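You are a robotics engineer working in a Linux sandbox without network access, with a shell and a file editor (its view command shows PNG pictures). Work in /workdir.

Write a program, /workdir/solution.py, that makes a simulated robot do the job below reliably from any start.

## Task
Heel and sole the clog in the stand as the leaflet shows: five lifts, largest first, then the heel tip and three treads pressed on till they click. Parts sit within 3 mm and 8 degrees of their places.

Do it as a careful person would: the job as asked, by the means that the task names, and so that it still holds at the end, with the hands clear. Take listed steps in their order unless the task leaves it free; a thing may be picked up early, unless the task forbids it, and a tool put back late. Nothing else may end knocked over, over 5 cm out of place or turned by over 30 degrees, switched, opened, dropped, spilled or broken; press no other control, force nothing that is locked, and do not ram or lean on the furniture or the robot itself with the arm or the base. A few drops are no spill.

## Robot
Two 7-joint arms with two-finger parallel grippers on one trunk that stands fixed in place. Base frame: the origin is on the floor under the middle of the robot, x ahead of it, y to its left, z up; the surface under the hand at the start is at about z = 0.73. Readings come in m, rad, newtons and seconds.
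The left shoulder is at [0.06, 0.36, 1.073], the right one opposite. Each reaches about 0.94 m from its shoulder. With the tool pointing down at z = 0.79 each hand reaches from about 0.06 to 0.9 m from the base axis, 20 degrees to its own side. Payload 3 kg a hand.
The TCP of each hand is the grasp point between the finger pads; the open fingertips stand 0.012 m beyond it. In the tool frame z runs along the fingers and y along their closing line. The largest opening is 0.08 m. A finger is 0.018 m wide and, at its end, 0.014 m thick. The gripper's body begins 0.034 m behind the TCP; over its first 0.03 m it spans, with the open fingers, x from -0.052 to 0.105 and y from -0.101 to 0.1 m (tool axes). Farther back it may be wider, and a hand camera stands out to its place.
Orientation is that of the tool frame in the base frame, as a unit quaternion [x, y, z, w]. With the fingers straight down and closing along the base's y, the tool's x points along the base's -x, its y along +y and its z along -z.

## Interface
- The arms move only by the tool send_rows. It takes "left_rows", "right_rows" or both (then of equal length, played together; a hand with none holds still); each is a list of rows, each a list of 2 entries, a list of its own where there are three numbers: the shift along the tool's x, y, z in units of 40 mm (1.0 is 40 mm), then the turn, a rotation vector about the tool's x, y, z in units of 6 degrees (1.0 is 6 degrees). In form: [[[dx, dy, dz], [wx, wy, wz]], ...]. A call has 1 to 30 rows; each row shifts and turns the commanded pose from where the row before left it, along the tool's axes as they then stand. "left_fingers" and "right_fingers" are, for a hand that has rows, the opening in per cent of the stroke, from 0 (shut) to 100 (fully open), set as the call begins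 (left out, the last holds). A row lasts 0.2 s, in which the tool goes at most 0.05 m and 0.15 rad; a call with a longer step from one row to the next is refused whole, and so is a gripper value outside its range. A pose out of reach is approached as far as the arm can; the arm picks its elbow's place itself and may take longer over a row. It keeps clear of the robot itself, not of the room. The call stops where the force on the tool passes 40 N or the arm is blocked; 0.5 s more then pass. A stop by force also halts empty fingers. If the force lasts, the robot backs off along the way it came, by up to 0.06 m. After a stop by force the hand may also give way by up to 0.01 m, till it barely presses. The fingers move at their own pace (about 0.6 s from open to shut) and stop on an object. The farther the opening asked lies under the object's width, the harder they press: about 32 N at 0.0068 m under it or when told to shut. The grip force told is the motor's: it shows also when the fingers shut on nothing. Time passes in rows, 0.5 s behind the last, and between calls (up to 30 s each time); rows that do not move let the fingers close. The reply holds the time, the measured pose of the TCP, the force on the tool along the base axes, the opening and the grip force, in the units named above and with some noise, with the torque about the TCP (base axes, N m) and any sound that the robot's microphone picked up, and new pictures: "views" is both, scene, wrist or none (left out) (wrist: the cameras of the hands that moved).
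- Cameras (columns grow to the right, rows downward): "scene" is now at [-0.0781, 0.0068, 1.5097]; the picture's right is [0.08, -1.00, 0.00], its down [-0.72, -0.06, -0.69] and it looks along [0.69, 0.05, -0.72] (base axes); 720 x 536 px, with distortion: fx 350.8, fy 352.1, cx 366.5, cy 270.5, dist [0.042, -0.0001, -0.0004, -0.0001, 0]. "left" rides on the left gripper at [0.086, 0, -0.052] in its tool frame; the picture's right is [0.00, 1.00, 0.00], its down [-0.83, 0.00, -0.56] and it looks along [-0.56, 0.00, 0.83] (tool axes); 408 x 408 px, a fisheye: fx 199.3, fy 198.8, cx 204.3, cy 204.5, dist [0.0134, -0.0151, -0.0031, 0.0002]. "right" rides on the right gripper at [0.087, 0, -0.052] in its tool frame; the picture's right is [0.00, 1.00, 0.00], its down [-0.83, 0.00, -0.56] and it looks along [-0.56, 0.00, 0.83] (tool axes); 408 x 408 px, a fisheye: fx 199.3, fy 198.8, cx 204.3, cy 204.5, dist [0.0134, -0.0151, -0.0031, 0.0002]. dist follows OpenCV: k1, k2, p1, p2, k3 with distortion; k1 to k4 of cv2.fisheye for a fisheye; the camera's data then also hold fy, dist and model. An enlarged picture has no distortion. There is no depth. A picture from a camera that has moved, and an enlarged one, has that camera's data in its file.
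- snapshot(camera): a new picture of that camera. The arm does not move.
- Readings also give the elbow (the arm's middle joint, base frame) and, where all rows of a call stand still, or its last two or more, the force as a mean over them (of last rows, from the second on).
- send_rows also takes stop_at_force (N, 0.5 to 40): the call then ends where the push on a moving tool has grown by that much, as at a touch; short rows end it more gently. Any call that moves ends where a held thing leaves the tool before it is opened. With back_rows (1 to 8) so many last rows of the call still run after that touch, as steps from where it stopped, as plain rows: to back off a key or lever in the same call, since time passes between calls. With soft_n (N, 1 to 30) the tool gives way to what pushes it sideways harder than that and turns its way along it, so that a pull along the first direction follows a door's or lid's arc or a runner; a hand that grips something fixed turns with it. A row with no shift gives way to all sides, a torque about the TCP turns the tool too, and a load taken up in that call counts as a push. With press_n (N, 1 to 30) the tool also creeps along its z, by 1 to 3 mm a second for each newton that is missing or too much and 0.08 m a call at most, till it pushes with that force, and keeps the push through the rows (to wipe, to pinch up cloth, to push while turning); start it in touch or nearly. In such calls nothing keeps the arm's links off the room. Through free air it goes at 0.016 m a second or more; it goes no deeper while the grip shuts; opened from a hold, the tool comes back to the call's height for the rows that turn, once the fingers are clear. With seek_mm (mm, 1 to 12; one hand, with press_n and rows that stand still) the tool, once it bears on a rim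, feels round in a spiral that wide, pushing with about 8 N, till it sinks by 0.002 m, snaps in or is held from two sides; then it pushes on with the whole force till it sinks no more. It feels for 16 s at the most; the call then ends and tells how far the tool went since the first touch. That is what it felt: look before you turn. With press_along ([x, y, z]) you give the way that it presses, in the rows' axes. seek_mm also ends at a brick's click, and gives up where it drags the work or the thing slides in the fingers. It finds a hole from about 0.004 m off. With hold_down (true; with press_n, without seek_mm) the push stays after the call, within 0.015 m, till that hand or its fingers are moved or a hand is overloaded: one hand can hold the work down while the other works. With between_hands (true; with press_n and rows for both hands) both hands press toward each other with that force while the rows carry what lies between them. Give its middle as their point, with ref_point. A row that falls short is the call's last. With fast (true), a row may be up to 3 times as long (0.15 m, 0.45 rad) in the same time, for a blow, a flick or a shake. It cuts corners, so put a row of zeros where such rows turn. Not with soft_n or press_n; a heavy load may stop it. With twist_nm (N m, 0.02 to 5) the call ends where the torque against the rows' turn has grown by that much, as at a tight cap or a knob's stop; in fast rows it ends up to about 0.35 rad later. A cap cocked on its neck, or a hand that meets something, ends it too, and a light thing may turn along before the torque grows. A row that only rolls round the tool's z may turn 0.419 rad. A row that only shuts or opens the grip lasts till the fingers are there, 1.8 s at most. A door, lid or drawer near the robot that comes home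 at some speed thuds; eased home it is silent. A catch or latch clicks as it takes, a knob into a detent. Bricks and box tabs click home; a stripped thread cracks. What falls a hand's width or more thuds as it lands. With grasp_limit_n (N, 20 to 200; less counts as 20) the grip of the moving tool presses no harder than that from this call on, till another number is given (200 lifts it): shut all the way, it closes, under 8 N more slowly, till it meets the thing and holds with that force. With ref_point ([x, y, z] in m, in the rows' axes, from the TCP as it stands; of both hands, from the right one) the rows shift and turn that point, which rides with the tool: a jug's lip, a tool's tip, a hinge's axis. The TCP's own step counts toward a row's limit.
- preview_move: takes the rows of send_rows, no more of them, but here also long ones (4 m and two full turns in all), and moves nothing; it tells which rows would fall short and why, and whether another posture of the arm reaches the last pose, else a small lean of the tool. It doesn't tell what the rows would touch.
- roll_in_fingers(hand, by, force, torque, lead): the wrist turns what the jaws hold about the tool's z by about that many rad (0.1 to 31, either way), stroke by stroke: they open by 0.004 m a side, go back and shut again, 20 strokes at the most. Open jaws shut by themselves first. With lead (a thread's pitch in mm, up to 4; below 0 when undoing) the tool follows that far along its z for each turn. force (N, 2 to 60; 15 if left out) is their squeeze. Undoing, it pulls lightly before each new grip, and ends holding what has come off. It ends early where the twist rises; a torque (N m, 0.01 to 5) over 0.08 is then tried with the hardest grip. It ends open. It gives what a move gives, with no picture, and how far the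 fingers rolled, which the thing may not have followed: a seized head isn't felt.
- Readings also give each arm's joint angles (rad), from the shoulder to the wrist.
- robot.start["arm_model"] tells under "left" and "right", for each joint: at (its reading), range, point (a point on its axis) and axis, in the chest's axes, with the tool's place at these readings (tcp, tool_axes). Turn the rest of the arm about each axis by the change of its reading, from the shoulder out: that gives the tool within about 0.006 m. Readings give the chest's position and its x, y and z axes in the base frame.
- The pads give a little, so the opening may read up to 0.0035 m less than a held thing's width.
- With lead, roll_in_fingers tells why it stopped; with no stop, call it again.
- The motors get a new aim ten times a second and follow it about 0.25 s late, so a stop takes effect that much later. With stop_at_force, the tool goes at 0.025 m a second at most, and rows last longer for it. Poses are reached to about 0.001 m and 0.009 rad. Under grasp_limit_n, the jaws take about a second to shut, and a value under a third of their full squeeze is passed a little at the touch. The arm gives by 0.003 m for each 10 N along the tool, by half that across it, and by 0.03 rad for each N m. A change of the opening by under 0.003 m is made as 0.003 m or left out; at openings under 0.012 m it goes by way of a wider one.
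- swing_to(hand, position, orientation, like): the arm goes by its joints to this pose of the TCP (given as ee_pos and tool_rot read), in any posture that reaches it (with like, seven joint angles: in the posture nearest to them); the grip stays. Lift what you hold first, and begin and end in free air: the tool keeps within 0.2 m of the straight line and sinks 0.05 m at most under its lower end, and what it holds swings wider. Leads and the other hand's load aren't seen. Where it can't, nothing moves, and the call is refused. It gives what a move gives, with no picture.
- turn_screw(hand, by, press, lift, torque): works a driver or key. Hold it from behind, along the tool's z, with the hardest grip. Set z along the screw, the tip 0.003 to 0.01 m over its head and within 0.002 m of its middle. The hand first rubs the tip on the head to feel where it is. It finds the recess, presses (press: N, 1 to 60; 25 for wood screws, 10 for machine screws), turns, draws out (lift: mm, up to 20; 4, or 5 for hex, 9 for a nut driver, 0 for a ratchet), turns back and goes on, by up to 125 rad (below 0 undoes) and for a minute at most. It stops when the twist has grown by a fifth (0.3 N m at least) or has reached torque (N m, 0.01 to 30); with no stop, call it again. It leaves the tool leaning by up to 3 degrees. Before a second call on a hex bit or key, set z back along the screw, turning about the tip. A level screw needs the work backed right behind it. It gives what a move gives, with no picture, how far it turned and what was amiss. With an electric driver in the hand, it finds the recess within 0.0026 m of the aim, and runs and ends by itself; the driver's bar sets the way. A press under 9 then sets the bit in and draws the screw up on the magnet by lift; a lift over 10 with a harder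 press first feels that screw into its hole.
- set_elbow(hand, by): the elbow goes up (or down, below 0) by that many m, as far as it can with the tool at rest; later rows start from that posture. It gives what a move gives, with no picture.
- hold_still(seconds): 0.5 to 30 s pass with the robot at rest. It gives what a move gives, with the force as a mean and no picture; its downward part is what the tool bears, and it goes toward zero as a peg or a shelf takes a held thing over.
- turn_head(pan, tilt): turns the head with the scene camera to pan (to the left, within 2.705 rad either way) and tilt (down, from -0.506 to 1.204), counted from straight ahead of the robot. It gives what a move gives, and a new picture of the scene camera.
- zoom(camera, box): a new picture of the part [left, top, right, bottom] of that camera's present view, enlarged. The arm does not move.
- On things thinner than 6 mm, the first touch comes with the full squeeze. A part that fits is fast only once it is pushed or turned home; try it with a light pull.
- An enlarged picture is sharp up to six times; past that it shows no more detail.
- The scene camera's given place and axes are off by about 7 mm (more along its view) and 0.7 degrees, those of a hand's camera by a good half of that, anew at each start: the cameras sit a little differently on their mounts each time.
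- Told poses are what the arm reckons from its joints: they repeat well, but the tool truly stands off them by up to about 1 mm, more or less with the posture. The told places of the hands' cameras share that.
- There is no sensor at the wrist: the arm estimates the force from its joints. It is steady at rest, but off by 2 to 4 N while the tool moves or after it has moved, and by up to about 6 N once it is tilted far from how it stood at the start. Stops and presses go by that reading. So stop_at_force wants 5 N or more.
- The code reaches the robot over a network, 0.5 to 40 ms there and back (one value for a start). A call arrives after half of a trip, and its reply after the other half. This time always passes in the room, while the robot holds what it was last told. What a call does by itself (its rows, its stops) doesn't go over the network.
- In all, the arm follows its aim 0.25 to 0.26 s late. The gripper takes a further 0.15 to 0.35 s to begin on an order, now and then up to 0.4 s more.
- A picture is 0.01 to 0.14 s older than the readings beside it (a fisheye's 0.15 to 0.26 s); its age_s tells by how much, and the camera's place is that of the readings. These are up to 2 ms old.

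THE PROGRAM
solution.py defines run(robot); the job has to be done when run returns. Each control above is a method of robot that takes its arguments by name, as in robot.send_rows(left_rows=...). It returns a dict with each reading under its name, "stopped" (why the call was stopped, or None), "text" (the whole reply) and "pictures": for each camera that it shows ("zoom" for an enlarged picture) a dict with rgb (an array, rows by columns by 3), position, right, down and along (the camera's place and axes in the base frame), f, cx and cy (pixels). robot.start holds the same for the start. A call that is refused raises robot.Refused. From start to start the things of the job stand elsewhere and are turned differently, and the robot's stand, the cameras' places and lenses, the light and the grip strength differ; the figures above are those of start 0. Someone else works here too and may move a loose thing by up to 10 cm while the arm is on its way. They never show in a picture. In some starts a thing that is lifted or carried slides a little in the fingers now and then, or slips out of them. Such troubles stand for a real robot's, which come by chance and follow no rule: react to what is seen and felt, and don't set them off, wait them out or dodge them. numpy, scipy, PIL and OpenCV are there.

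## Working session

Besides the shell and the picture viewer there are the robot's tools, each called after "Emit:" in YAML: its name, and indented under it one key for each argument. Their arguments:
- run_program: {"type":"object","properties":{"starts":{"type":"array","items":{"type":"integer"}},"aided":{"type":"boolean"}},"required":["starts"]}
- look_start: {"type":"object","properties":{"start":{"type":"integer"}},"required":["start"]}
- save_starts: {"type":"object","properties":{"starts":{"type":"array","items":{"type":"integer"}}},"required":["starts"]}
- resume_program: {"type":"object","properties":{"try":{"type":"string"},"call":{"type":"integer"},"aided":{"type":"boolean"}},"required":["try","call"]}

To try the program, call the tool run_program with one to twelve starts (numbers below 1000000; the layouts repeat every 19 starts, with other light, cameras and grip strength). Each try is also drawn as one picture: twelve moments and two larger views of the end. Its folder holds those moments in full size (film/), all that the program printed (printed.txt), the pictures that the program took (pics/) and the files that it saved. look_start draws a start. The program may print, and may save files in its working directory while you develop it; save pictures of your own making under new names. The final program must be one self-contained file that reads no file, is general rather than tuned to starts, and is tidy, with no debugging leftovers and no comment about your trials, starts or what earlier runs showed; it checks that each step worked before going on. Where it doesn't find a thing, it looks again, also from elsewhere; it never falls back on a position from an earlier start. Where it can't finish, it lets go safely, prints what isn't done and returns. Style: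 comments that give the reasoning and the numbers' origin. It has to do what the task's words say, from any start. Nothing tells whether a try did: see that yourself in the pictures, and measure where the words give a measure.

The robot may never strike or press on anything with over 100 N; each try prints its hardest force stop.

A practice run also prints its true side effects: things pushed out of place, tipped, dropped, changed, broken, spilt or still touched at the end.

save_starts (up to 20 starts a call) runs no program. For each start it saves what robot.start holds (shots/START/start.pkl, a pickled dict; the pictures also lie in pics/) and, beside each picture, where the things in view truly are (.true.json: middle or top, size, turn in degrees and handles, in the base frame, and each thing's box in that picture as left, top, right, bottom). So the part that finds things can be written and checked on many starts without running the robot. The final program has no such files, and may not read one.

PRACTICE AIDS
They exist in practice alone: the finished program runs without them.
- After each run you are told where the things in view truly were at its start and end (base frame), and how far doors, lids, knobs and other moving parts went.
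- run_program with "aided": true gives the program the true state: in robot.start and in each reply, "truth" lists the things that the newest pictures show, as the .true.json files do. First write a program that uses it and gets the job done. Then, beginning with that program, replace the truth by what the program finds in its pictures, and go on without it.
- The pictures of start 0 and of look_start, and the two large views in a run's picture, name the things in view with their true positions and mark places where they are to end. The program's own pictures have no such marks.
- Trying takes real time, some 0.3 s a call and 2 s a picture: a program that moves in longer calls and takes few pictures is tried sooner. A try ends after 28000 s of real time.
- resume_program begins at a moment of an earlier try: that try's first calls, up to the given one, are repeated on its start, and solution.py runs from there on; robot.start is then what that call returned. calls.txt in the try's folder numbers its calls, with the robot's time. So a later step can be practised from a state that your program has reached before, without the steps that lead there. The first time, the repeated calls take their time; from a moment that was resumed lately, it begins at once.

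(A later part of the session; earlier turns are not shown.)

Emit:
run_program:
  starts: [0,1,2,3,7,8,10,11,14,17]
  aided: true

```text
start 0: the program ran to its end; ended at 61 s after 46 calls; force stops 0; side effects: none; picture: runs/010_start0/film.png
truly, at the start (base frame, m): largest heel lift middle [0.71, 0.223, 0.741], turned -82.0 degrees; large heel lift middle [0.543, 0.323, 0.74], turned 98.0 degrees; medium heel lift middle [0.611, 0.227, 0.741], turned -51.0 degrees; small heel lift middle [0.733, 0.031, 0.741], turned -156.0 degrees; smallest heel lift middle [0.741, 0.381, 0.741], turned -8.0 degrees; black heel tip middle [0.783, 0.25, 0.741], turned -10.0 degrees; ball tread middle [0.529, -0.12, 0.738], turned 88.0 degrees; front tread middle [0.665, -0.302, 0.741], turned -161.0 degrees; toe plate middle [0.657, -0.158, 0.741], turned 101.0 degrees; unfinished wooden clog middle [0.625, 0.03, 0.792], turned -90.0 degrees; iron shoe stand middle [0.625, 0.03, 0.774], turned -90.0 degrees; finished wooden clog middle [0.752, -0.195, 0.778], turned -90.0 degrees; teal work mat middle [0.68, 0.03, 0.733], turned -90.0 degrees
truly, at the end (base frame, m): largest heel lift middle [0.71, 0.223, 0.741], turned -82.0 degrees; large heel lift middle [0.543, 0.323, 0.74], turned 98.0 degrees; medium heel lift middle [0.611, 0.227, 0.741], turned -51.0 degrees; small heel lift middle [0.733, 0.031, 0.741], turned -156.0 degrees; smallest heel lift middle [0.741, 0.381, 0.741], turned -8.0 degrees; black heel tip middle [0.783, 0.25, 0.741], turned -10.0 degrees; ball tread middle [0.529, -0.12, 0.738], turned 88.0 degrees; front tread middle [0.665, -0.302, 0.741], turned -161.0 degrees; toe plate middle [0.657, -0.158, 0.741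], turned 101.0 degrees
((674.0, 32.0), (700.0, 248.0), 90.0)
780 642 True; 790 652 True; 800 662 True; 810 672 True; 820 682 True; 830 692 True; 840 702 True; 850 711 True; 860 721 True; 870 731 False;

start 1: the program ran to its end; ended at 65 s after 44 calls; force stops 0; side effects: none; picture: runs/010_start1/film.png
truly, at the start (base frame, m): largest heel lift middle [0.768, -0.061, 0.741], turned -97.0 degrees; large heel lift middle [0.844, 0.181, 0.741], turned -163.0 degrees; medium heel lift middle [0.661, 0.057, 0.741], turned -174.0 degrees; small heel lift middle [0.846, -0.083, 0.741], turned -94.0 degrees; smallest heel lift middle [0.63, 0.2, 0.741], turned 40.0 degrees; black heel tip middle [0.793, -0.166, 0.741], turned 70.0 degrees; ball tread middle [0.537, -0.363, 0.735], turned -131.0 degrees; front tread middle [0.651, -0.488, 0.74], turned -130.0 degrees; toe plate middle [0.678, -0.361, 0.741], turned -174.0 degrees; unfinished wooden clog middle [0.675, -0.12, 0.792], turned -90.0 degrees; finished wooden clog middle [0.802, -0.345, 0.778], turned -90.0 degrees
truly, at the end (base frame, m): largest heel lift middle [0.768, -0.061, 0.741], turned -97.0 degrees; large heel lift middle [0.844, 0.181, 0.741], turned -163.0 degrees; medium heel lift middle [0.661, 0.057, 0.741], turned -174.0 degrees; small heel lift middle [0.846, -0.083, 0.741], turned -94.0 degrees; smallest heel lift middle [0.63, 0.2, 0.741], turned 40.0 degrees; black heel tip middle [0.793, -0.166, 0.741], turned 70.0 degrees; ball tread middle [0.537, -0.363, 0.735], turned -131.0 degrees; front tread middle [0.651, -0.488, 0.74], turned -130.0 degrees; toe plate middle [0.678, -0.361, 0.741], turned -174.0 degrees
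((748.0, -110.0), (704.0, 252.0), 90.0)
780 643 True; 790 652 True; 800 662 True; 810 672 True; 820 682 True; 830 692 True; 840 702 True; 850 712 True; 860 721 True; 870 731 False;

start 2: the program ran to its end; ended at 60 s after 44 calls; force stops 0; side effects: none; picture: runs/010_start2/film.png
truly, at the start (base frame, m): largest heel lift middle [0.71, 0.073, 0.741], turned -82.0 degrees; large heel lift middle [0.572, 0.253, 0.739], turned 3.0 degrees; medium heel lift middle [0.62, 0.071, 0.741], turned -85.0 degrees; small heel lift middle [0.736, -0.07, 0.741], turned 7.0 degrees; smallest heel lift middle [0.539, 0.116, 0.739], turned 131.0 degrees; black heel tip middle [0.779, -0.182, 0.741], turned -114.0 degrees; ball tread middle [0.645, -0.499, 0.739], turned 135.0 degrees; front tread middle [0.472, -0.414, 0.735], turned -165.0 degrees; toe plate middle [0.561, -0.43, 0.741], turned -141.0 degrees; unfinished wooden clog middle [0.625, -0.12, 0.792], turned -90.0 degrees; iron shoe stand middle [0.625, -0.12, 0.774], turned -90.0 degrees; clog leaflet middle [0.925, -0.074, 0.863], turned -90.0 degrees; finished wooden clog middle [0.752, -0.345, 0.778], turned -90.0 degrees; green shorts middle [0.796, 0.413, 0.763], its own corners (two of the hem, then the upper outer ends) [[0.75, 0.423, 0.731], [0.759, 0.294, 0.731], [0.863, 0.295, 0.736], [0.889, 0.443, 0.732]], the middle of its top edge [0.816, 0.337, 0.731], 18% lying open; teal work mat middle [0.68, -0.12, 0.733], turned -90.0 degrees
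truly, at the end (base frame, m): largest heel lift middle [0.71, 0.073, 0.741], turned -82.0 degrees; large heel lift middle [0.572, 0.253, 0.739], turned 3.0 degrees; medium heel lift middle [0.62, 0.071, 0.741], turned -85.0 degrees; small heel lift middle [0.736, -0.07, 0.741], turned 7.0 degrees; smallest heel lift middle [0.539, 0.116, 0.739], turned 131.0 degrees; black heel tip middle [0.779, -0.182, 0.741], turned -114.0 degrees; ball tread middle [0.645, -0.499, 0.739], turned 135.0 degrees; front tread middle [0.472, -0.414, 0.735], turned -165.0 degrees; toe plate middle [0.561, -0.43, 0.741], turned -141.0 degrees
((680.0, -112.0), (708.0, 252.0), 90.0)
780 643 True; 790 652 True; 800 662 True; 810 672 True; 820 682 True; 830 692 True; 840 702 True; 850 712 True; 860 721 True; 870 731 False;

start 3: the program ran to its end; ended at 62 s after 44 calls; force stops 0; side effects: none; picture: runs/010_start3/film.png
truly, at the start (base frame, m): largest heel lift middle [0.774, 0.149, 0.741], turned -96.0 degrees; large heel lift middle [0.843, 0.348, 0.741], turned -54.0 degrees; medium heel lift middle [0.62, 0.319, 0.741], turned -55.0 degrees; small heel lift middle [0.784, -0.008, 0.741], turned 43.0 degrees; smallest heel lift middle [0.714, 0.295, 0.741], turned 176.0 degrees; black heel tip middle [0.84, 0.123, 0.741], turned 91.0 degrees; ball tread middle [0.468, -0.097, 0.735], turned -127.0 degrees; front tread middle [0.551, -0.354, 0.735], turned -2.0 degrees; toe plate middle [0.689, -0.269, 0.741], turned -39.0 degrees; unfinished wooden clog middle [0.675, 0.03, 0.792], turned -90.0 degrees; iron shoe stand middle [0.675, 0.03, 0.774], turned -90.0 degrees; finished wooden clog middle [0.802, -0.195, 0.778], turned -90.0 degrees
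truly, at the end (base frame, m): largest heel lift middle [0.774, 0.149, 0.741], turned -96.0 degrees; large heel lift middle [0.843, 0.348, 0.741], turned -54.0 degrees; medium heel lift middle [0.62, 0.319, 0.741], turned -55.0 degrees; small heel lift middle [0.784, -0.008, 0.741], turned 43.0 degrees; smallest heel lift middle [0.714, 0.295, 0.741], turned 176.0 degrees; black heel tip middle [0.84, 0.123, 0.741], turned 91.0 degrees; ball tread middle [0.468, -0.097, 0.735], turned -127.0 degrees; front tread middle [0.551, -0.354, 0.735], turned -2.0 degrees; toe plate middle [0.689, -0.269, 0.741], turned -39.0 degrees
((756.079345703125, 39.854217529296875), (717.6541137695312, 257.798095703125), 89.5379409790039)
780 642 True; 790 652 True; 800 662 True; 810 672 True; 820 682 True; 830 692 True; 840 702 True; 850 711 True; 860 721 True; 870 731 False;

start 7: the program ran to its end; ended at 61 s after 44 calls; force stops 0; side effects: none; picture: runs/010_start7/film.png
truly, at the start (base frame, m): largest heel lift middle [0.81, 0.073, 0.741], turned -82.0 degrees; large heel lift middle [0.73, 0.201, 0.741], turned -64.0 degrees; medium heel lift middle [0.692, 0.089, 0.741], turned -151.0 degrees; small heel lift middle [0.827, -0.021, 0.741], turned 138.0 degrees; smallest heel lift middle [0.836, 0.153, 0.741], turned -152.0 degrees; black heel tip middle [0.887, -0.113, 0.741], turned -109.0 degrees; ball tread middle [0.701, -0.328, 0.741], turned -32.0 degrees; front tread middle [0.755, -0.496, 0.739], turned -15.0 degrees; toe plate middle [0.603, -0.406, 0.735], turned -141.0 degrees; unfinished wooden clog middle [0.725, -0.12, 0.792], turned -90.0 degrees; iron shoe stand middle [0.725, -0.12, 0.774], turned -90.0 degrees;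 green shorts middle [0.896, 0.413, 0.763], its own corners (two of the hem, then the upper outer ends) [[0.85, 0.423, 0.731], [0.859, 0.294, 0.731], [0.963, 0.295, 0.736], [0.989, 0.443, 0.732]], the middle of its top edge [0.916, 0.337, 0.731], 18% lying open
truly, at the end (base frame, m): largest heel lift middle [0.81, 0.073, 0.741], turned -82.0 degrees; large heel lift middle [0.73, 0.201, 0.741], turned -64.0 degrees; medium heel lift middle [0.692, 0.089, 0.741], turned -151.0 degrees; small heel lift middle [0.827, -0.021, 0.741], turned 138.0 degrees; smallest heel lift middle [0.836, 0.153, 0.741], turned -152.0 degrees; black heel tip middle [0.887, -0.113, 0.741], turned -109.0 degrees; ball tread middle [0.701, -0.328, 0.741], turned -32.0 degrees; front tread middle [0.755, -0.496, 0.739], turned -15.0 degrees; toe plate middle [0.603, -0.406, 0.735], turned -141.0 degrees
((780.0, -108.0), (708.0, 252.0), 90.0)
left False [ 760.  -48. 1060.] 75 748 0.534
780 643 True; 790 652 True; 800 662 True; 810 672 True; 820 682 True; 830 692 True; 840 702 True; 850 712 True; 860 721 True; 870 731 False;

start 8: the program ran to its end; ended at 62 s after 46 calls; force stops 0; side effects: none; picture: runs/010_start8/film.png
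truly, at the start (base frame, m): largest heel lift middle [0.715, 0.258, 0.741], turned -61.0 degrees; large heel lift middle [0.559, 0.417, 0.741], turned -146.0 degrees; medium heel lift middle [0.586, 0.333, 0.741], turned 12.0 degrees; small heel lift middle [0.678, 0.035, 0.741], turned 30.0 degrees; smallest heel lift middle [0.741, 0.39, 0.741], turned -158.0 degrees; black heel tip middle [0.738, 0.155, 0.741], turned -46.0 degrees; ball tread middle [0.453, -0.034, 0.735], turned 168.0 degrees; front tread middle [0.394, -0.166, 0.735], turned -143.0 degrees; toe plate middle [0.562, -0.284, 0.74], turned -21.0 degrees; finished wooden clog middle [0.702, -0.145, 0.778], turned -90.0 degrees; unfinished wooden clog middle [0.575, 0.08, 0.792], turned -90.0 degrees; clog leaflet middle [0.897, 0.036, 0.863], turned -94.0 degrees; iron shoe stand middle [0.575, 0.08, 0.774], turned -90.0 degrees; teal work mat middle [0.63, 0.08, 0.733], turned -90.0 degrees
truly, at the end (base frame, m): largest heel lift middle [0.715, 0.258, 0.741], turned -61.0 degrees; large heel lift middle [0.559, 0.417, 0.741], turned -146.0 degrees; medium heel lift middle [0.586, 0.333, 0.741], turned 12.0 degrees; small heel lift middle [0.678, 0.035, 0.741], turned 30.0 degrees; smallest heel lift middle [0.741, 0.39, 0.741], turned -158.0 degrees; black heel tip middle [0.738, 0.155, 0.741], turned -46.0 degrees; ball tread middle [0.453, -0.034, 0.735], turned 168.0 degrees; front tread middle [0.394, -0.166, 0.735], turned -143.0 degrees; toe plate middle [0.562, -0.284, 0.74], turned -21.0 degrees
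((630.2662353515625, 85.96981811523438), (707.0838012695312, 249.68446350097656), 89.23609924316406)
780 642 True; 790 652 True; 800 662 True; 810 672 True; 820 682 True; 830 692 True; 840 701 True; 850 711 True; 860 721 True; 870 731 False;

start 10: the program ran to its end; ended at 62 s after 44 calls; force stops 0; side effects: none; picture: runs/010_start10/film.png
truly, at the start (base frame, m): largest heel lift middle [0.652, 0.237, 0.741], turned 166.0 degrees; large heel lift middle [0.587, 0.377, 0.741], turned -164.0 degrees; medium heel lift middle [0.506, 0.212, 0.741], turned -98.0 degrees; small heel lift middle [0.735, 0.252, 0.741], turned -155.0 degrees; smallest heel lift middle [0.702, 0.332, 0.741], turned 93.0 degrees; black heel tip middle [0.694, 0.02, 0.741], turned -74.0 degrees; ball tread middle [0.585, -0.284, 0.741], turned 22.0 degrees; front tread middle [0.61, -0.158, 0.741], turned 49.0 degrees; toe plate middle [0.497, -0.329, 0.74], turned 29.0 degrees; unfinished wooden clog middle [0.575, 0.03, 0.792], turned -90.0 degrees; finished wooden clog middle [0.702, -0.195, 0.778], turned -90.0 degrees; iron shoe stand middle [0.575, 0.03, 0.774], turned -90.0 degrees; teal work mat middle [0.63, 0.03, 0.733], turned -90.0 degrees; green shorts middle [0.746, 0.563, 0.763], its own corners (two of the hem, then the upper outer ends) [[0.7, 0.573, 0.731], [0.709, 0.444, 0.731], [0.813, 0.445, 0.736], [0.839, 0.593, 0.732]], the middle of its top edge [0.766, 0.487, 0.731], 18% lying open
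truly, at the end (base frame, m): largest heel lift middle [0.652, 0.237, 0.741], turned 166.0 degrees; large heel lift middle [0.587, 0.377, 0.741], turned -164.0 degrees; medium heel lift middle [0.506, 0.212, 0.741], turned -98.0 degrees; small heel lift middle [0.735, 0.252, 0.741], turned -155.0 degrees; smallest heel lift middle [0.702, 0.332, 0.741], turned 93.0 degrees; black heel tip middle [0.694, 0.02, 0.741], turned -74.0 degrees; ball tread middle [0.585, -0.284, 0.741], turned 22.0 degrees; front tread middle [0.61, -0.158, 0.741], turned 49.0 degrees; toe plate middle [0.497, -0.329, 0.74], turned 29.0 degrees; green shorts middle [0.746, 0.563, 0.763], its own corners (two of the hem, then the upper outer ends) [[0.7, 0.573, 0.731], [0.709, 0.444, 0.731], [0.813, 0.445, 0.736], [0.839, 0.593, 0.732]], the middle of its top edge [0.766, 0.487, 0.731], 18% lying open
((658.9747314453125, 227.86288452148438), (1125.977783203125, 336.03546142578125), 77.057373046875)
right False [ 639.  168. 1060.] 87 722 0.771
780 643 True; 790 652 True; 800 662 True; 810 672 True; 820 682 True; 830 692 True; 840 702 True; 850 712 True; 860 721 True; 870 731 False;

start 11: the program ran to its end; ended at 63 s after 46 calls; force stops 0; side effects: none; picture: runs/010_start11/film.png
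truly, at the start (base frame, m): largest heel lift middle [0.791, 0.028, 0.741], turned 176.0 degrees; large heel lift middle [0.589, 0.21, 0.739], turned 77.0 degrees; medium heel lift middle [0.858, 0.271, 0.741], turned -172.0 degrees; small heel lift middle [0.796, -0.065, 0.741], turned 60.0 degrees; smallest heel lift middle [0.68, 0.168, 0.741], turned 11.0 degrees; black heel tip middle [0.838, 0.19, 0.741], turned -131.0 degrees; ball tread middle [0.739, -0.4, 0.738], turned -102.0 degrees; front tread middle [0.585, -0.32, 0.739], turned 109.0 degrees; toe plate middle [0.45, -0.156, 0.735], turned 103.0 degrees
truly, at the end (base frame, m): largest heel lift middle [0.791, 0.028, 0.741], turned 176.0 degrees; large heel lift middle [0.589, 0.21, 0.739], turned 77.0 degrees; medium heel lift middle [0.858, 0.271, 0.741], turned -172.0 degrees; small heel lift middle [0.796, -0.065, 0.741], turned 60.0 degrees; smallest heel lift middle [0.68, 0.168, 0.741], turned 11.0 degrees; black heel tip middle [0.838, 0.19, 0.741], turned -131.0 degrees; ball tread middle [0.739, -0.4, 0.738], turned -102.0 degrees; front tread middle [0.585, -0.32, 0.739], turned 109.0 degrees; toe plate middle [0.45, -0.156, 0.735], turned 103.0 degrees
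((716.0, -22.0), (704.0, 244.0), 90.0)
780 643 True; 790 652 True; 800 662 True; 810 672 True; 820 682 True; 830 692 True; 840 702 True; 850 712 True; 860 721 True; 870 731 False;

start 14: the program ran to its end; ended at 61 s after 46 calls; force stops 0; side effects: none; picture: runs/010_start14/film.png
truly, at the start (base frame, m): largest heel lift middle [0.66, 0.173, 0.741], turned -82.0 degrees; large heel lift middle [0.671, 0.313, 0.741], turned -90.0 degrees; medium heel lift middle [0.557, 0.169, 0.741], turned 45.0 degrees; small heel lift middle [0.679, 0.088, 0.741], turned 19.0 degrees; smallest heel lift middle [0.572, 0.352, 0.739], turned 1.0 degrees; black heel tip middle [0.741, -0.015, 0.741], turned -37.0 degrees; ball tread middle [0.533, -0.221, 0.741], turned -11.0 degrees; front tread middle [0.569, -0.296, 0.741], turned -90.0 degrees; toe plate middle [0.598, -0.214, 0.741], turned 89.0 degrees; finished wooden clog middle [0.702, -0.245, 0.778], turned -90.0 degrees; unfinished wooden clog middle [0.575, -0.02, 0.792], turned -90.0 degrees; iron shoe stand middle [0.575, -0.02, 0.774], turned -90.0 degrees; green shorts middle [0.746, 0.512, 0.763], its own corners (two of the hem, then the upper outer ends) [[0.7, 0.523, 0.731], [0.709, 0.394, 0.731], [0.814, 0.394, 0.736], [0.839, 0.543, 0.732]], the middle of its top edge [0.766, 0.437, 0.731], 18% lying open; clog leaflet middle [0.896, -0.143, 0.863], turned -88.0 degrees; teal work mat middle [0.63, -0.02, 0.733], turned -90.0 degrees
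truly, at the end (base frame, m): largest heel lift middle [0.66, 0.173, 0.741], turned -82.0 degrees; large heel lift middle [0.671, 0.313, 0.741], turned -90.0 degrees; medium heel lift middle [0.557, 0.169, 0.741], turned 45.0 degrees; small heel lift middle [0.679, 0.088, 0.741], turned 19.0 degrees; smallest heel lift middle [0.572, 0.352, 0.739], turned 1.0 degrees; black heel tip middle [0.741, -0.015, 0.741], turned -37.0 degrees; ball tread middle [0.533, -0.221, 0.741], turned -11.0 degrees; front tread middle [0.569, -0.296, 0.741], turned -90.0 degrees; toe plate middle [0.598, -0.214, 0.741], turned 89.0 degrees; green shorts middle [0.746, 0.512, 0.763], its own corners (two of the hem, then the upper outer ends) [[0.7, 0.523, 0.731], [0.709, 0.394, 0.731], [0.814, 0.394, 0.736], [0.839, 0.543, 0.732]], the middle of its top edge [0.766, 0.437, 0.731], 18% lying open
((635.4921264648438, 93.54812622070312), (963.3214111328125, 328.9874572753906), 78.29710388183594)
780 643 True; 790 652 True; 800 662 True; 810 672 True; 820 682 True; 830 692 True; 840 702 True; 850 712 True; 860 721 True; 870 731 False;

start 17: the program ran to its end; ended at 58 s after 42 calls; force stops 0; side effects: none; picture: runs/010_start17/film.png
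truly, at the start (base frame, m): largest heel lift middle [0.788, 0.28, 0.741], turned -95.0 degrees; large heel lift middle [0.541, 0.291, 0.74], turned -119.0 degrees; medium heel lift middle [0.535, 0.099, 0.739], turned 6.0 degrees; small heel lift middle [0.717, 0.162, 0.741], turned -128.0 degrees; smallest heel lift middle [0.68, 0.355, 0.741], turned -88.0 degrees; black heel tip middle [0.742, 0.018, 0.741], turned 137.0 degrees; ball tread middle [0.478, -0.08, 0.735], turned -115.0 degrees; front tread middle [0.609, -0.107, 0.741], turned 6.0 degrees; toe plate middle [0.673, -0.095, 0.741], turned 168.0 degrees; unfinished wooden clog middle [0.625, 0.08, 0.792], turned -90.0 degrees; finished wooden clog middle [0.752, -0.145, 0.778], turned -90.0 degrees; iron shoe stand middle [0.625, 0.08, 0.774], turned -90.0 degrees
truly, at the end (base frame, m): largest heel lift middle [0.788, 0.28, 0.741], turned -95.0 degrees; large heel lift middle [0.541, 0.291, 0.74], turned -119.0 degrees; medium heel lift middle [0.535, 0.099, 0.739], turned 6.0 degrees; small heel lift middle [0.717, 0.162, 0.741], turned -128.0 degrees; smallest heel lift middle [0.68, 0.355, 0.741], turned -88.0 degrees; black heel tip middle [0.742, 0.018, 0.741], turned 137.0 degrees; ball tread middle [0.478, -0.08, 0.735], turned -115.0 degrees; front tread middle [0.609, -0.107, 0.741], turned 6.0 degrees; toe plate middle [0.673, -0.095, 0.741], turned 168.0 degrees
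((688.0, 211.99996948242188), (459.99993896484375, 251.99996948242188), 90.0)
right False [ 668.  152. 1060.] 85 733 0.728
780 643 True; 790 652 True; 800 662 True; 810 672 True; 820 682 True; 830 692 True; 840 702 True; 850 712 True; 860 721 True; 870 731 False;
```

```bash
cd /workdir && ls && wc -l src/*.py dev/*.py && cat src/a_geometry.py src/b_shapes.py
```

```text
dev
pics
runs
shots
solution.py
src
start0
  112 src/a_geometry.py
  201 src/b_shapes.py
  260 src/c_vision.py
  122 src/d_arm.py
   62 dev/base.py
   14 dev/e1.py
   19 dev/e2.py
   30 dev/e3.py
   46 dev/e4.py
   32 dev/e5.py
   32 dev/e6.py
   23 dev/g1.py
   21 dev/g2.py
   12 dev/g3.py
   38 dev/g4.py
   27 dev/g5.py
   27 dev/g6.py
   31 dev/g7.py
   12 dev/g8.py
   78 dev/geo.py
   13 dev/mont.py
   24 dev/rec.py
 1236 total
"""Heel and sole a clog: five lifts over the two heel pins, then heel tip and treads pressed home.

Lengths are in mm and angles in degrees; metres appear only in the calls to the robot.

The holes clear the pins by 0.4 mm, while a hand camera is mounted several mm off. So each hand
camera is first calibrated against its own finger pads and the clog. Every thing is then located
by fitting the contour of its measured shape to the edges in a picture, and a held part and its
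place on the clog are measured by the same camera just before they are joined.
"""
import itertools

import cv2
import numpy as np
from numpy.lib.stride_tricks import sliding_window_view
from scipy.spatial import ConvexHull
from scipy.spatial.transform import Rotation

UP = np.array([0.0, 0.0, 1.0])
inverse = np.linalg.inv


class Trouble(Exception):
    """A step did not work."""


# ---------------------------------------------------------------------------------------------
# Poses (4 x 4 matrices) and convex solids
# ---------------------------------------------------------------------------------------------

def pose(x=0.0, y=0.0, z=0.0, about_x=0.0, about_y=0.0, yaw=0.0):
    """A shift and a turn; the three angles are a rotation vector."""
    matrix = np.eye(4)
    matrix[:3, :3] = cv2.Rodrigues(np.radians([about_x, about_y, yaw], dtype=float))[0]
    matrix[:3, 3] = x, y, z
    return matrix


def difference(start, end):
    """The six numbers for which start @ pose(*numbers) is end."""
    step = inverse(start) @ end
    return np.r_[step[:3, 3], Rotation.from_matrix(step[:3, :3]).as_rotvec(degrees=True)]


def apart(first, second):
    """Distance and angle between two poses."""
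    step = difference(first, second)
    return np.linalg.norm(step[:3]), np.linalg.norm(step[3:])


def apply(matrix, points):
    return np.asarray(points, float) @ matrix[:3, :3].T + matrix[:3, 3]


def unit(vectors):
    return vectors / (np.linalg.norm(vectors, axis=-1, keepdims=True) + 1e-12)


def wrap(angle):
    return (angle + 180.0) % 360.0 - 180.0


def yaw_of(matrix):
    """Heading of a pose, taken from its y axis, which a leaning hand keeps level."""
    forward = np.cross(matrix[:3, 1], UP) * np.sign(matrix[2, 2])
    return np.degrees(np.arctan2(forward[1], forward[0]))


def tilt_of(matrix):
    return np.degrees(np.arccos(min(1.0, abs(matrix[2, 2]))))


def at_height(matrix, z):
    return pose(z=z - matrix[2, 3]) @ matrix


def hand_down(x, y, z, yaw, lean=0.0):
    """A tool pose with the fingers down and the camera toward yaw; lean lifts the camera."""
    return pose(x, y, z, yaw=yaw) @ pose(about_x=180) @ pose(about_y=lean)


def box(xs, ys, zs):
    return np.array(list(itertools.product(xs, ys, zs)), float)


class Solid:
    """The convex hull of some points."""

    def __init__(self, corners):
        hull = ConvexHull(corners)
        self.corners = hull.points[hull.vertices]
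        self.planes = np.unique(hull.equations.round(4), axis=0)

    def hides(self, eye, points, margin):
        """Which points lie in or behind the solid, grown by margin, as seen from eye."""
        at_eye = self.planes[:, :3] @ eye + self.planes[:, 3] - margin
        at_end = points @ self.planes[:, :3].T + self.planes[:, 3] - margin
        fall = at_eye - at_end
        crossing = at_eye / np.where(abs(fall) < 1e-9, 1e-9, fall)
        enter = np.where(fall > -1e-9, crossing, 0.0).max(axis=1)
        leave = np.where(fall > -1e-9, 1.0, crossing).min(axis=1)
        return np.maximum(enter, 0.0) < np.minimum(leave, 1.0)


def hidden(eye, points, blockers):
    """Which points are hidden from eye by any of the blockers: (solid, its pose, margin)."""
    result = np.zeros(len(points), bool)
    for solid, where, margin in blockers:
        back = inverse(where)
        result |= solid.hides(apply(back, eye), apply(back, points), margin)
    return result


# ---------------------------------------------------------------------------------------------
# The kit and the hand, as measured in enlarged pictures. A shape's contour(eye) gives points
# and tangents, in the shape's own frame, along which an eye sees edges.
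# ---------------------------------------------------------------------------------------------

TABLE_Z = 730.0                     # given, roughly; the height of the clog then corrects it
MAT_THICK = 6.0
THICK = 10.0                        # of every part
SEAT_Z, SOLE_Z = 40.0, 90.0         # heel seat and forepart over the mat
PIN_TOP, STUD_TOP = 96.0, 95.0
PINS_X = (-96.0, -78.0)             # the clog's x runs from its middle toward the toe
HEEL_X = -89.0                      # centre of the round back of every lift
STUDS = ((28.0, 13.0), (62.0, 17.0), (96.0, 8.0))       # x and half spacing of each pair
HOLE_RADIUS, PIN_RADIUS, PIN_END_RADIUS = 2.87, 2.46, 1.29

FINGER_TIP = 12.0                   # given: the fingertips stand this far beyond the TCP
PALM = 34.0                         # given: the gripper's body begins this far behind it
STROKE = 80.0


def circle(centre, radius, degrees):
    """Points and tangents of a level arc."""
    out = np.c_[np.cos(np.radians(degrees)), np.sin(np.radians(degrees)), np.zeros(len(degrees))]
    return np.asarray(centre) + radius * out, np.cross(UP, out)


def segment(start, end, count):
    start, end = np.asarray(start, float), np.asarray(end, float)
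    return np.linspace(start, end, count), np.tile(unit(end - start), (count, 1))


def join(pieces):
    return tuple(np.concatenate(column) for column in zip(*pieces))


def rounded_outline(arcs, spacing=1.6):
    """Points and tangents round a chain of arcs (x, y, radius, from, to) joined by straights."""
    curves = []
    for x, y, radius, start, end in arcs:
        count = max(2, int(np.radians(end - start) * radius / spacing) + 1)
        curves.append(circle((x, y, 0), radius, np.linspace(start, end, count)))
    pieces = []
    for curve, following in zip(curves, curves[1:] + curves[:1]):
        start, end = curve[0][-1], following[0][0]
        points, tangents = segment(start, end, int(np.linalg.norm(end - start) / spacing) + 1)
        pieces += [curve, (points[1:-1], tangents[1:-1])]
    return join(pieces)


def grazing_normal(points, tangents, eye):
    """The outward surface normal at which the line of sight just grazes an edge."""
    normal = unit(np.cross(tangents, eye - points))
    return normal * np.sign(np.sum(normal * np.cross(tangents, UP), axis=1))[:, None]


class Part:
    """A flat part. Its frame lies on its underside, with x toward the toe once it is mounted."""

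    def __init__(self, name, arcs, height, bevel, holes, seat, grips):
        self.name, self.height, self.bevel = name, height, bevel
        self.holes = holes                      # x of the holes that go right through
        self.seat = seat                        # its pose on the clog
        self.grips = grips                      # (x of the TCP, yaw of the hand) for mounting it
        self.rim, self.tangents = rounded_outline(arcs)
        self.outward = np.cross(self.tangents, UP)
        self.middle = (self.rim.min(axis=0) + self.rim.max(axis=0)) / 2
        self.radius = np.linalg.norm(self.rim, axis=1).max()
        self.plane_z = height
        self.solid = Solid(np.r_[self.rim[::2], self.rim[::2] + height * UP])

    def contour(self, eye):
        # The silhouette runs along the foot of the sides that face the eye, along the top of
        # the others, and straight up where the two meet.
        facing = np.sum((eye - self.rim) * self.outward, axis=1) > 0
        core = self.rim - self.bevel * self.outward
        core[:, 2] = np.where(facing, self.bevel, self.height - self.bevel)
        pieces = [(core + self.bevel * grazing_normal(core, self.tangents, eye), self.tangents)]
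        for index in np.flatnonzero(facing != np.roll(facing, 1)):
            sight = unit((eye - self.rim[index]) * [1, 1, 0])
            side = np.cross(sight, UP)
            side *= np.sign(side @ self.outward[index])
            foot = self.rim[np.argmax(self.rim @ side)] if abs(side @ self.outward[index]) > 0.9 \
                else self.rim[index]
            slant = np.linalg.norm((eye - foot)[:2]) / np.linalg.norm(eye - foot)
            if slant > 0.4:
                pieces.append(segment(foot + 2.5 * UP, foot + (self.height - 2.5) * UP, 4))
        for x in self.holes:
            pieces.append(circle((x, 0, self.height), HOLE_RADIUS, np.arange(0, 360, 30)))
        return join(pieces)


def heel_part(name, layer):
    """Lifts and tip are D-shaped, share their flat front and lose 2 mm of radius per layer."""
    radius, front, bevel = 28.95 - 2 * layer, 25.9, 0.6
    arcs = [(0, 0, radius, 90, 270), (front - bevel, bevel - radius, bevel, 270, 360),
            (front - bevel, radius - bevel, bevel, 0, 90)]
    holes = [x - HEEL_X for x in PINS_X] if layer < 5 else []
    # Across, the 18 mm pads just lie on the straight sides; lengthwise they take both ends.
    grips = [(8.0, 0), (8.0, 180), ((front - radius) / 2, 90), ((front - radius) / 2, 270)]
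    seat = pose(HEEL_X, 0, SEAT_Z + layer * THICK)
    return Part(name, arcs, 9.95, bevel, holes, seat, grips)


def tread(name, x, rear_width, front_width, yaws):
    """Treads are trapezoids, 30 mm long, with round corners and their sockets half way along."""
    corner = 3.0
    slope = np.arctan2(rear_width - front_width, 60.0)
    inner_x = 15.0 - corner
    middle = (rear_width + front_width) / 4 - corner / np.cos(slope)
    rear, front, angle = middle + inner_x * np.tan(slope), middle - inner_x * np.tan(slope), np.degrees(slope)
    arcs = [(inner_x, front, corner, 0, 90 - angle), (-inner_x, rear, corner, 90 - angle, 180),
            (-inner_x, -rear, corner, 180, 270 + angle), (inner_x, -front, corner, 270 + angle, 360)]
    return Part(name, arcs, 9.5, 0.85, [], pose(x, 0, SOLE_Z), [(0.0, yaw) for yaw in yaws])


HEEL_PARTS = [heel_part(name, layer) for layer, name in enumerate(
    ["largest lift", "large lift", "medium lift", "small lift", "smallest lift", "heel tip"])]
# The leaflet puts the treads on in one step. The two that taper strongly are held by their
# parallel ends, so they go first, while there is still room for a finger between them.
TREADS = [tread("toe plate", STUDS[2][0], 49.9, 28.0, (90, 270)),
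          tread("ball tread", STUDS[0][0], 46.0, 58.1, (90, 270)),
          tread("front tread", STUDS[1][0], 58.0, 52.0, (0, 180))]
PARTS = HEEL_PARTS + TREADS


class Clog:
    """The clog as it lies in its stand. Its frame is on the mat, under its middle."""

    # x, half width and height of the upturned face; a 2 mm chamfer runs along its sides.
    STATIONS = np.array([
        (-120, 6.7, 40), (-112.3, 18.8, 40), (-102, 26, 40), (-88, 29.1, 40), (-61, 28.1, 40),
        (-45.2, 27.1, 45.8), (-27.2, 28.1, 61.7), (-3, 33.4, 86.1), (11.8, 36.1, 90),
        (44.3, 39, 90), (74.1, 36.3, 90), (97.7, 28.2, 90), (112, 18, 90), (120, 6.1, 90)], float)
    plane_z = (SEAT_Z + SOLE_Z) / 2
    radius = 125.0

    def __init__(self):
        corners = np.r_[self.STATIONS * [1, -1, 1], self.STATIONS[::-1]]
        pieces = []
        for start, end in zip(corners, np.roll(corners, -1, axis=0)):
            count = max(3, int(np.linalg.norm(end - start) / 3.5))
            points, tangents = segment(start, end, count + 2)
            pieces.append((points[1:-1], tangents[1:-1]))
        self.rim, self.tangents = join(pieces)
        self.shoulder = self.rim + 2.0 * (np.sign(self.rim) * [0, 1, 0] - UP)
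        self.outward = unit(np.cross(self.tangents, UP))
        self.posts = [(x, 0.0, SEAT_Z, PIN_TOP) for x in PINS_X]
        self.posts += [(x, side * y, SOLE_Z, STUD_TOP) for x, y in STUDS for side in (-1, 1)]
        self.body = [self.slab(self.STATIONS[first:last]) for first, last in ((0, 5), (4, 7), (6, 9), (8, 14))]
        # The stand: foot plate, heel rest with its stops, toe rest with its stops; then the strap.
        self.stand = [Solid(box((-135, 135), (-45, 45), (0, 9))),
                      Solid(box((-128, -68), (-38, 38), (0, 36))),
                      Solid(box((76, 128), (-45, 45), (0, 78))),
                      Solid(box((15, 76), (-45, 45), (30, 80)))]

    @staticmethod
    def slab(stations):
        top = np.r_[stations, stations * [1, -1, 1]]
        return Solid(np.r_[top, top - 18 * UP])

    def contour(self, eye):
        # The sides that face the eye end among straps and stops, so only the others are used.
        far = np.sum(unit(eye - self.rim) * self.outward, axis=1) < 0.03
        normal = grazing_normal(self.rim, self.tangents, eye)
        outer = np.sum((self.shoulder - self.rim) * normal, axis=1) > 0
        pieces = [(np.where(outer[:, None], self.shoulder, self.rim)[far], self.tangents[far])]
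        for x, y, foot, top in self.posts:
            pieces.append(circle((x, y, top), PIN_END_RADIUS, np.arange(0, 360, 45)))
            side = PIN_RADIUS * unit(np.cross(eye - [x, y, 0], UP))
            count = 14 if foot == SEAT_Z else 2
            for flank in (side, -side):
                pieces.append(segment(flank + [x, y, foot + 1], flank + [x, y, top - 2.5], count))
        points, tangents = join(pieces)
        seen = ~hidden(eye, points, [(solid, np.eye(4), -0.7) for solid in self.body[2:]])
        return points[seen], tangents[seen]


CLOG = Clog()


def pad_edges(opening):
    """Straight edges of the black pads and their white backing, in the tool frame."""
    edges = [((7, 1.5, 11.42), (7, 7.5, 11.42)), ((-9, 1.5, -5.12), (-9, 6.5, -5.12)),
             ((9, 9.4, 8), (9, 9.4, -4)), ((9, 14.35, 8), (9, 14.35, -4)),
             ((7, 8.5, -5.12), (-7, 8.5, -5.12))]
    shift = np.array([0, opening / 2, 0])
    return join([segment((start + shift) * [1, side, 1], (end + shift) * [1, side, 1], 6)
                 for start, end in edges for side in (-1, 1)])


PAD = Solid(box((-9, 9), (0, 14.5), (-5.5, FINGER_TIP)))
FINGER = Solid(np.r_[box((-9, 9), (8, 16), (-5,)), box((-11, 11), (14, 27), (-22, -PALM))])
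HAND_BODY = Solid(box((-20, 20), (-101, 101), (-PALM, -100)))


def hand_blockers(tool, opening):
    """What hides things from the hand's own camera."""
    jaws = [tool @ pose(yaw=yaw) @ pose(y=opening / 2) for yaw in (0, 180)]
    return [(solid, jaw, 0.8) for jaw in jaws for solid in (PAD, FINGER)] + [(HAND_BODY, tool, 1.0)]
```

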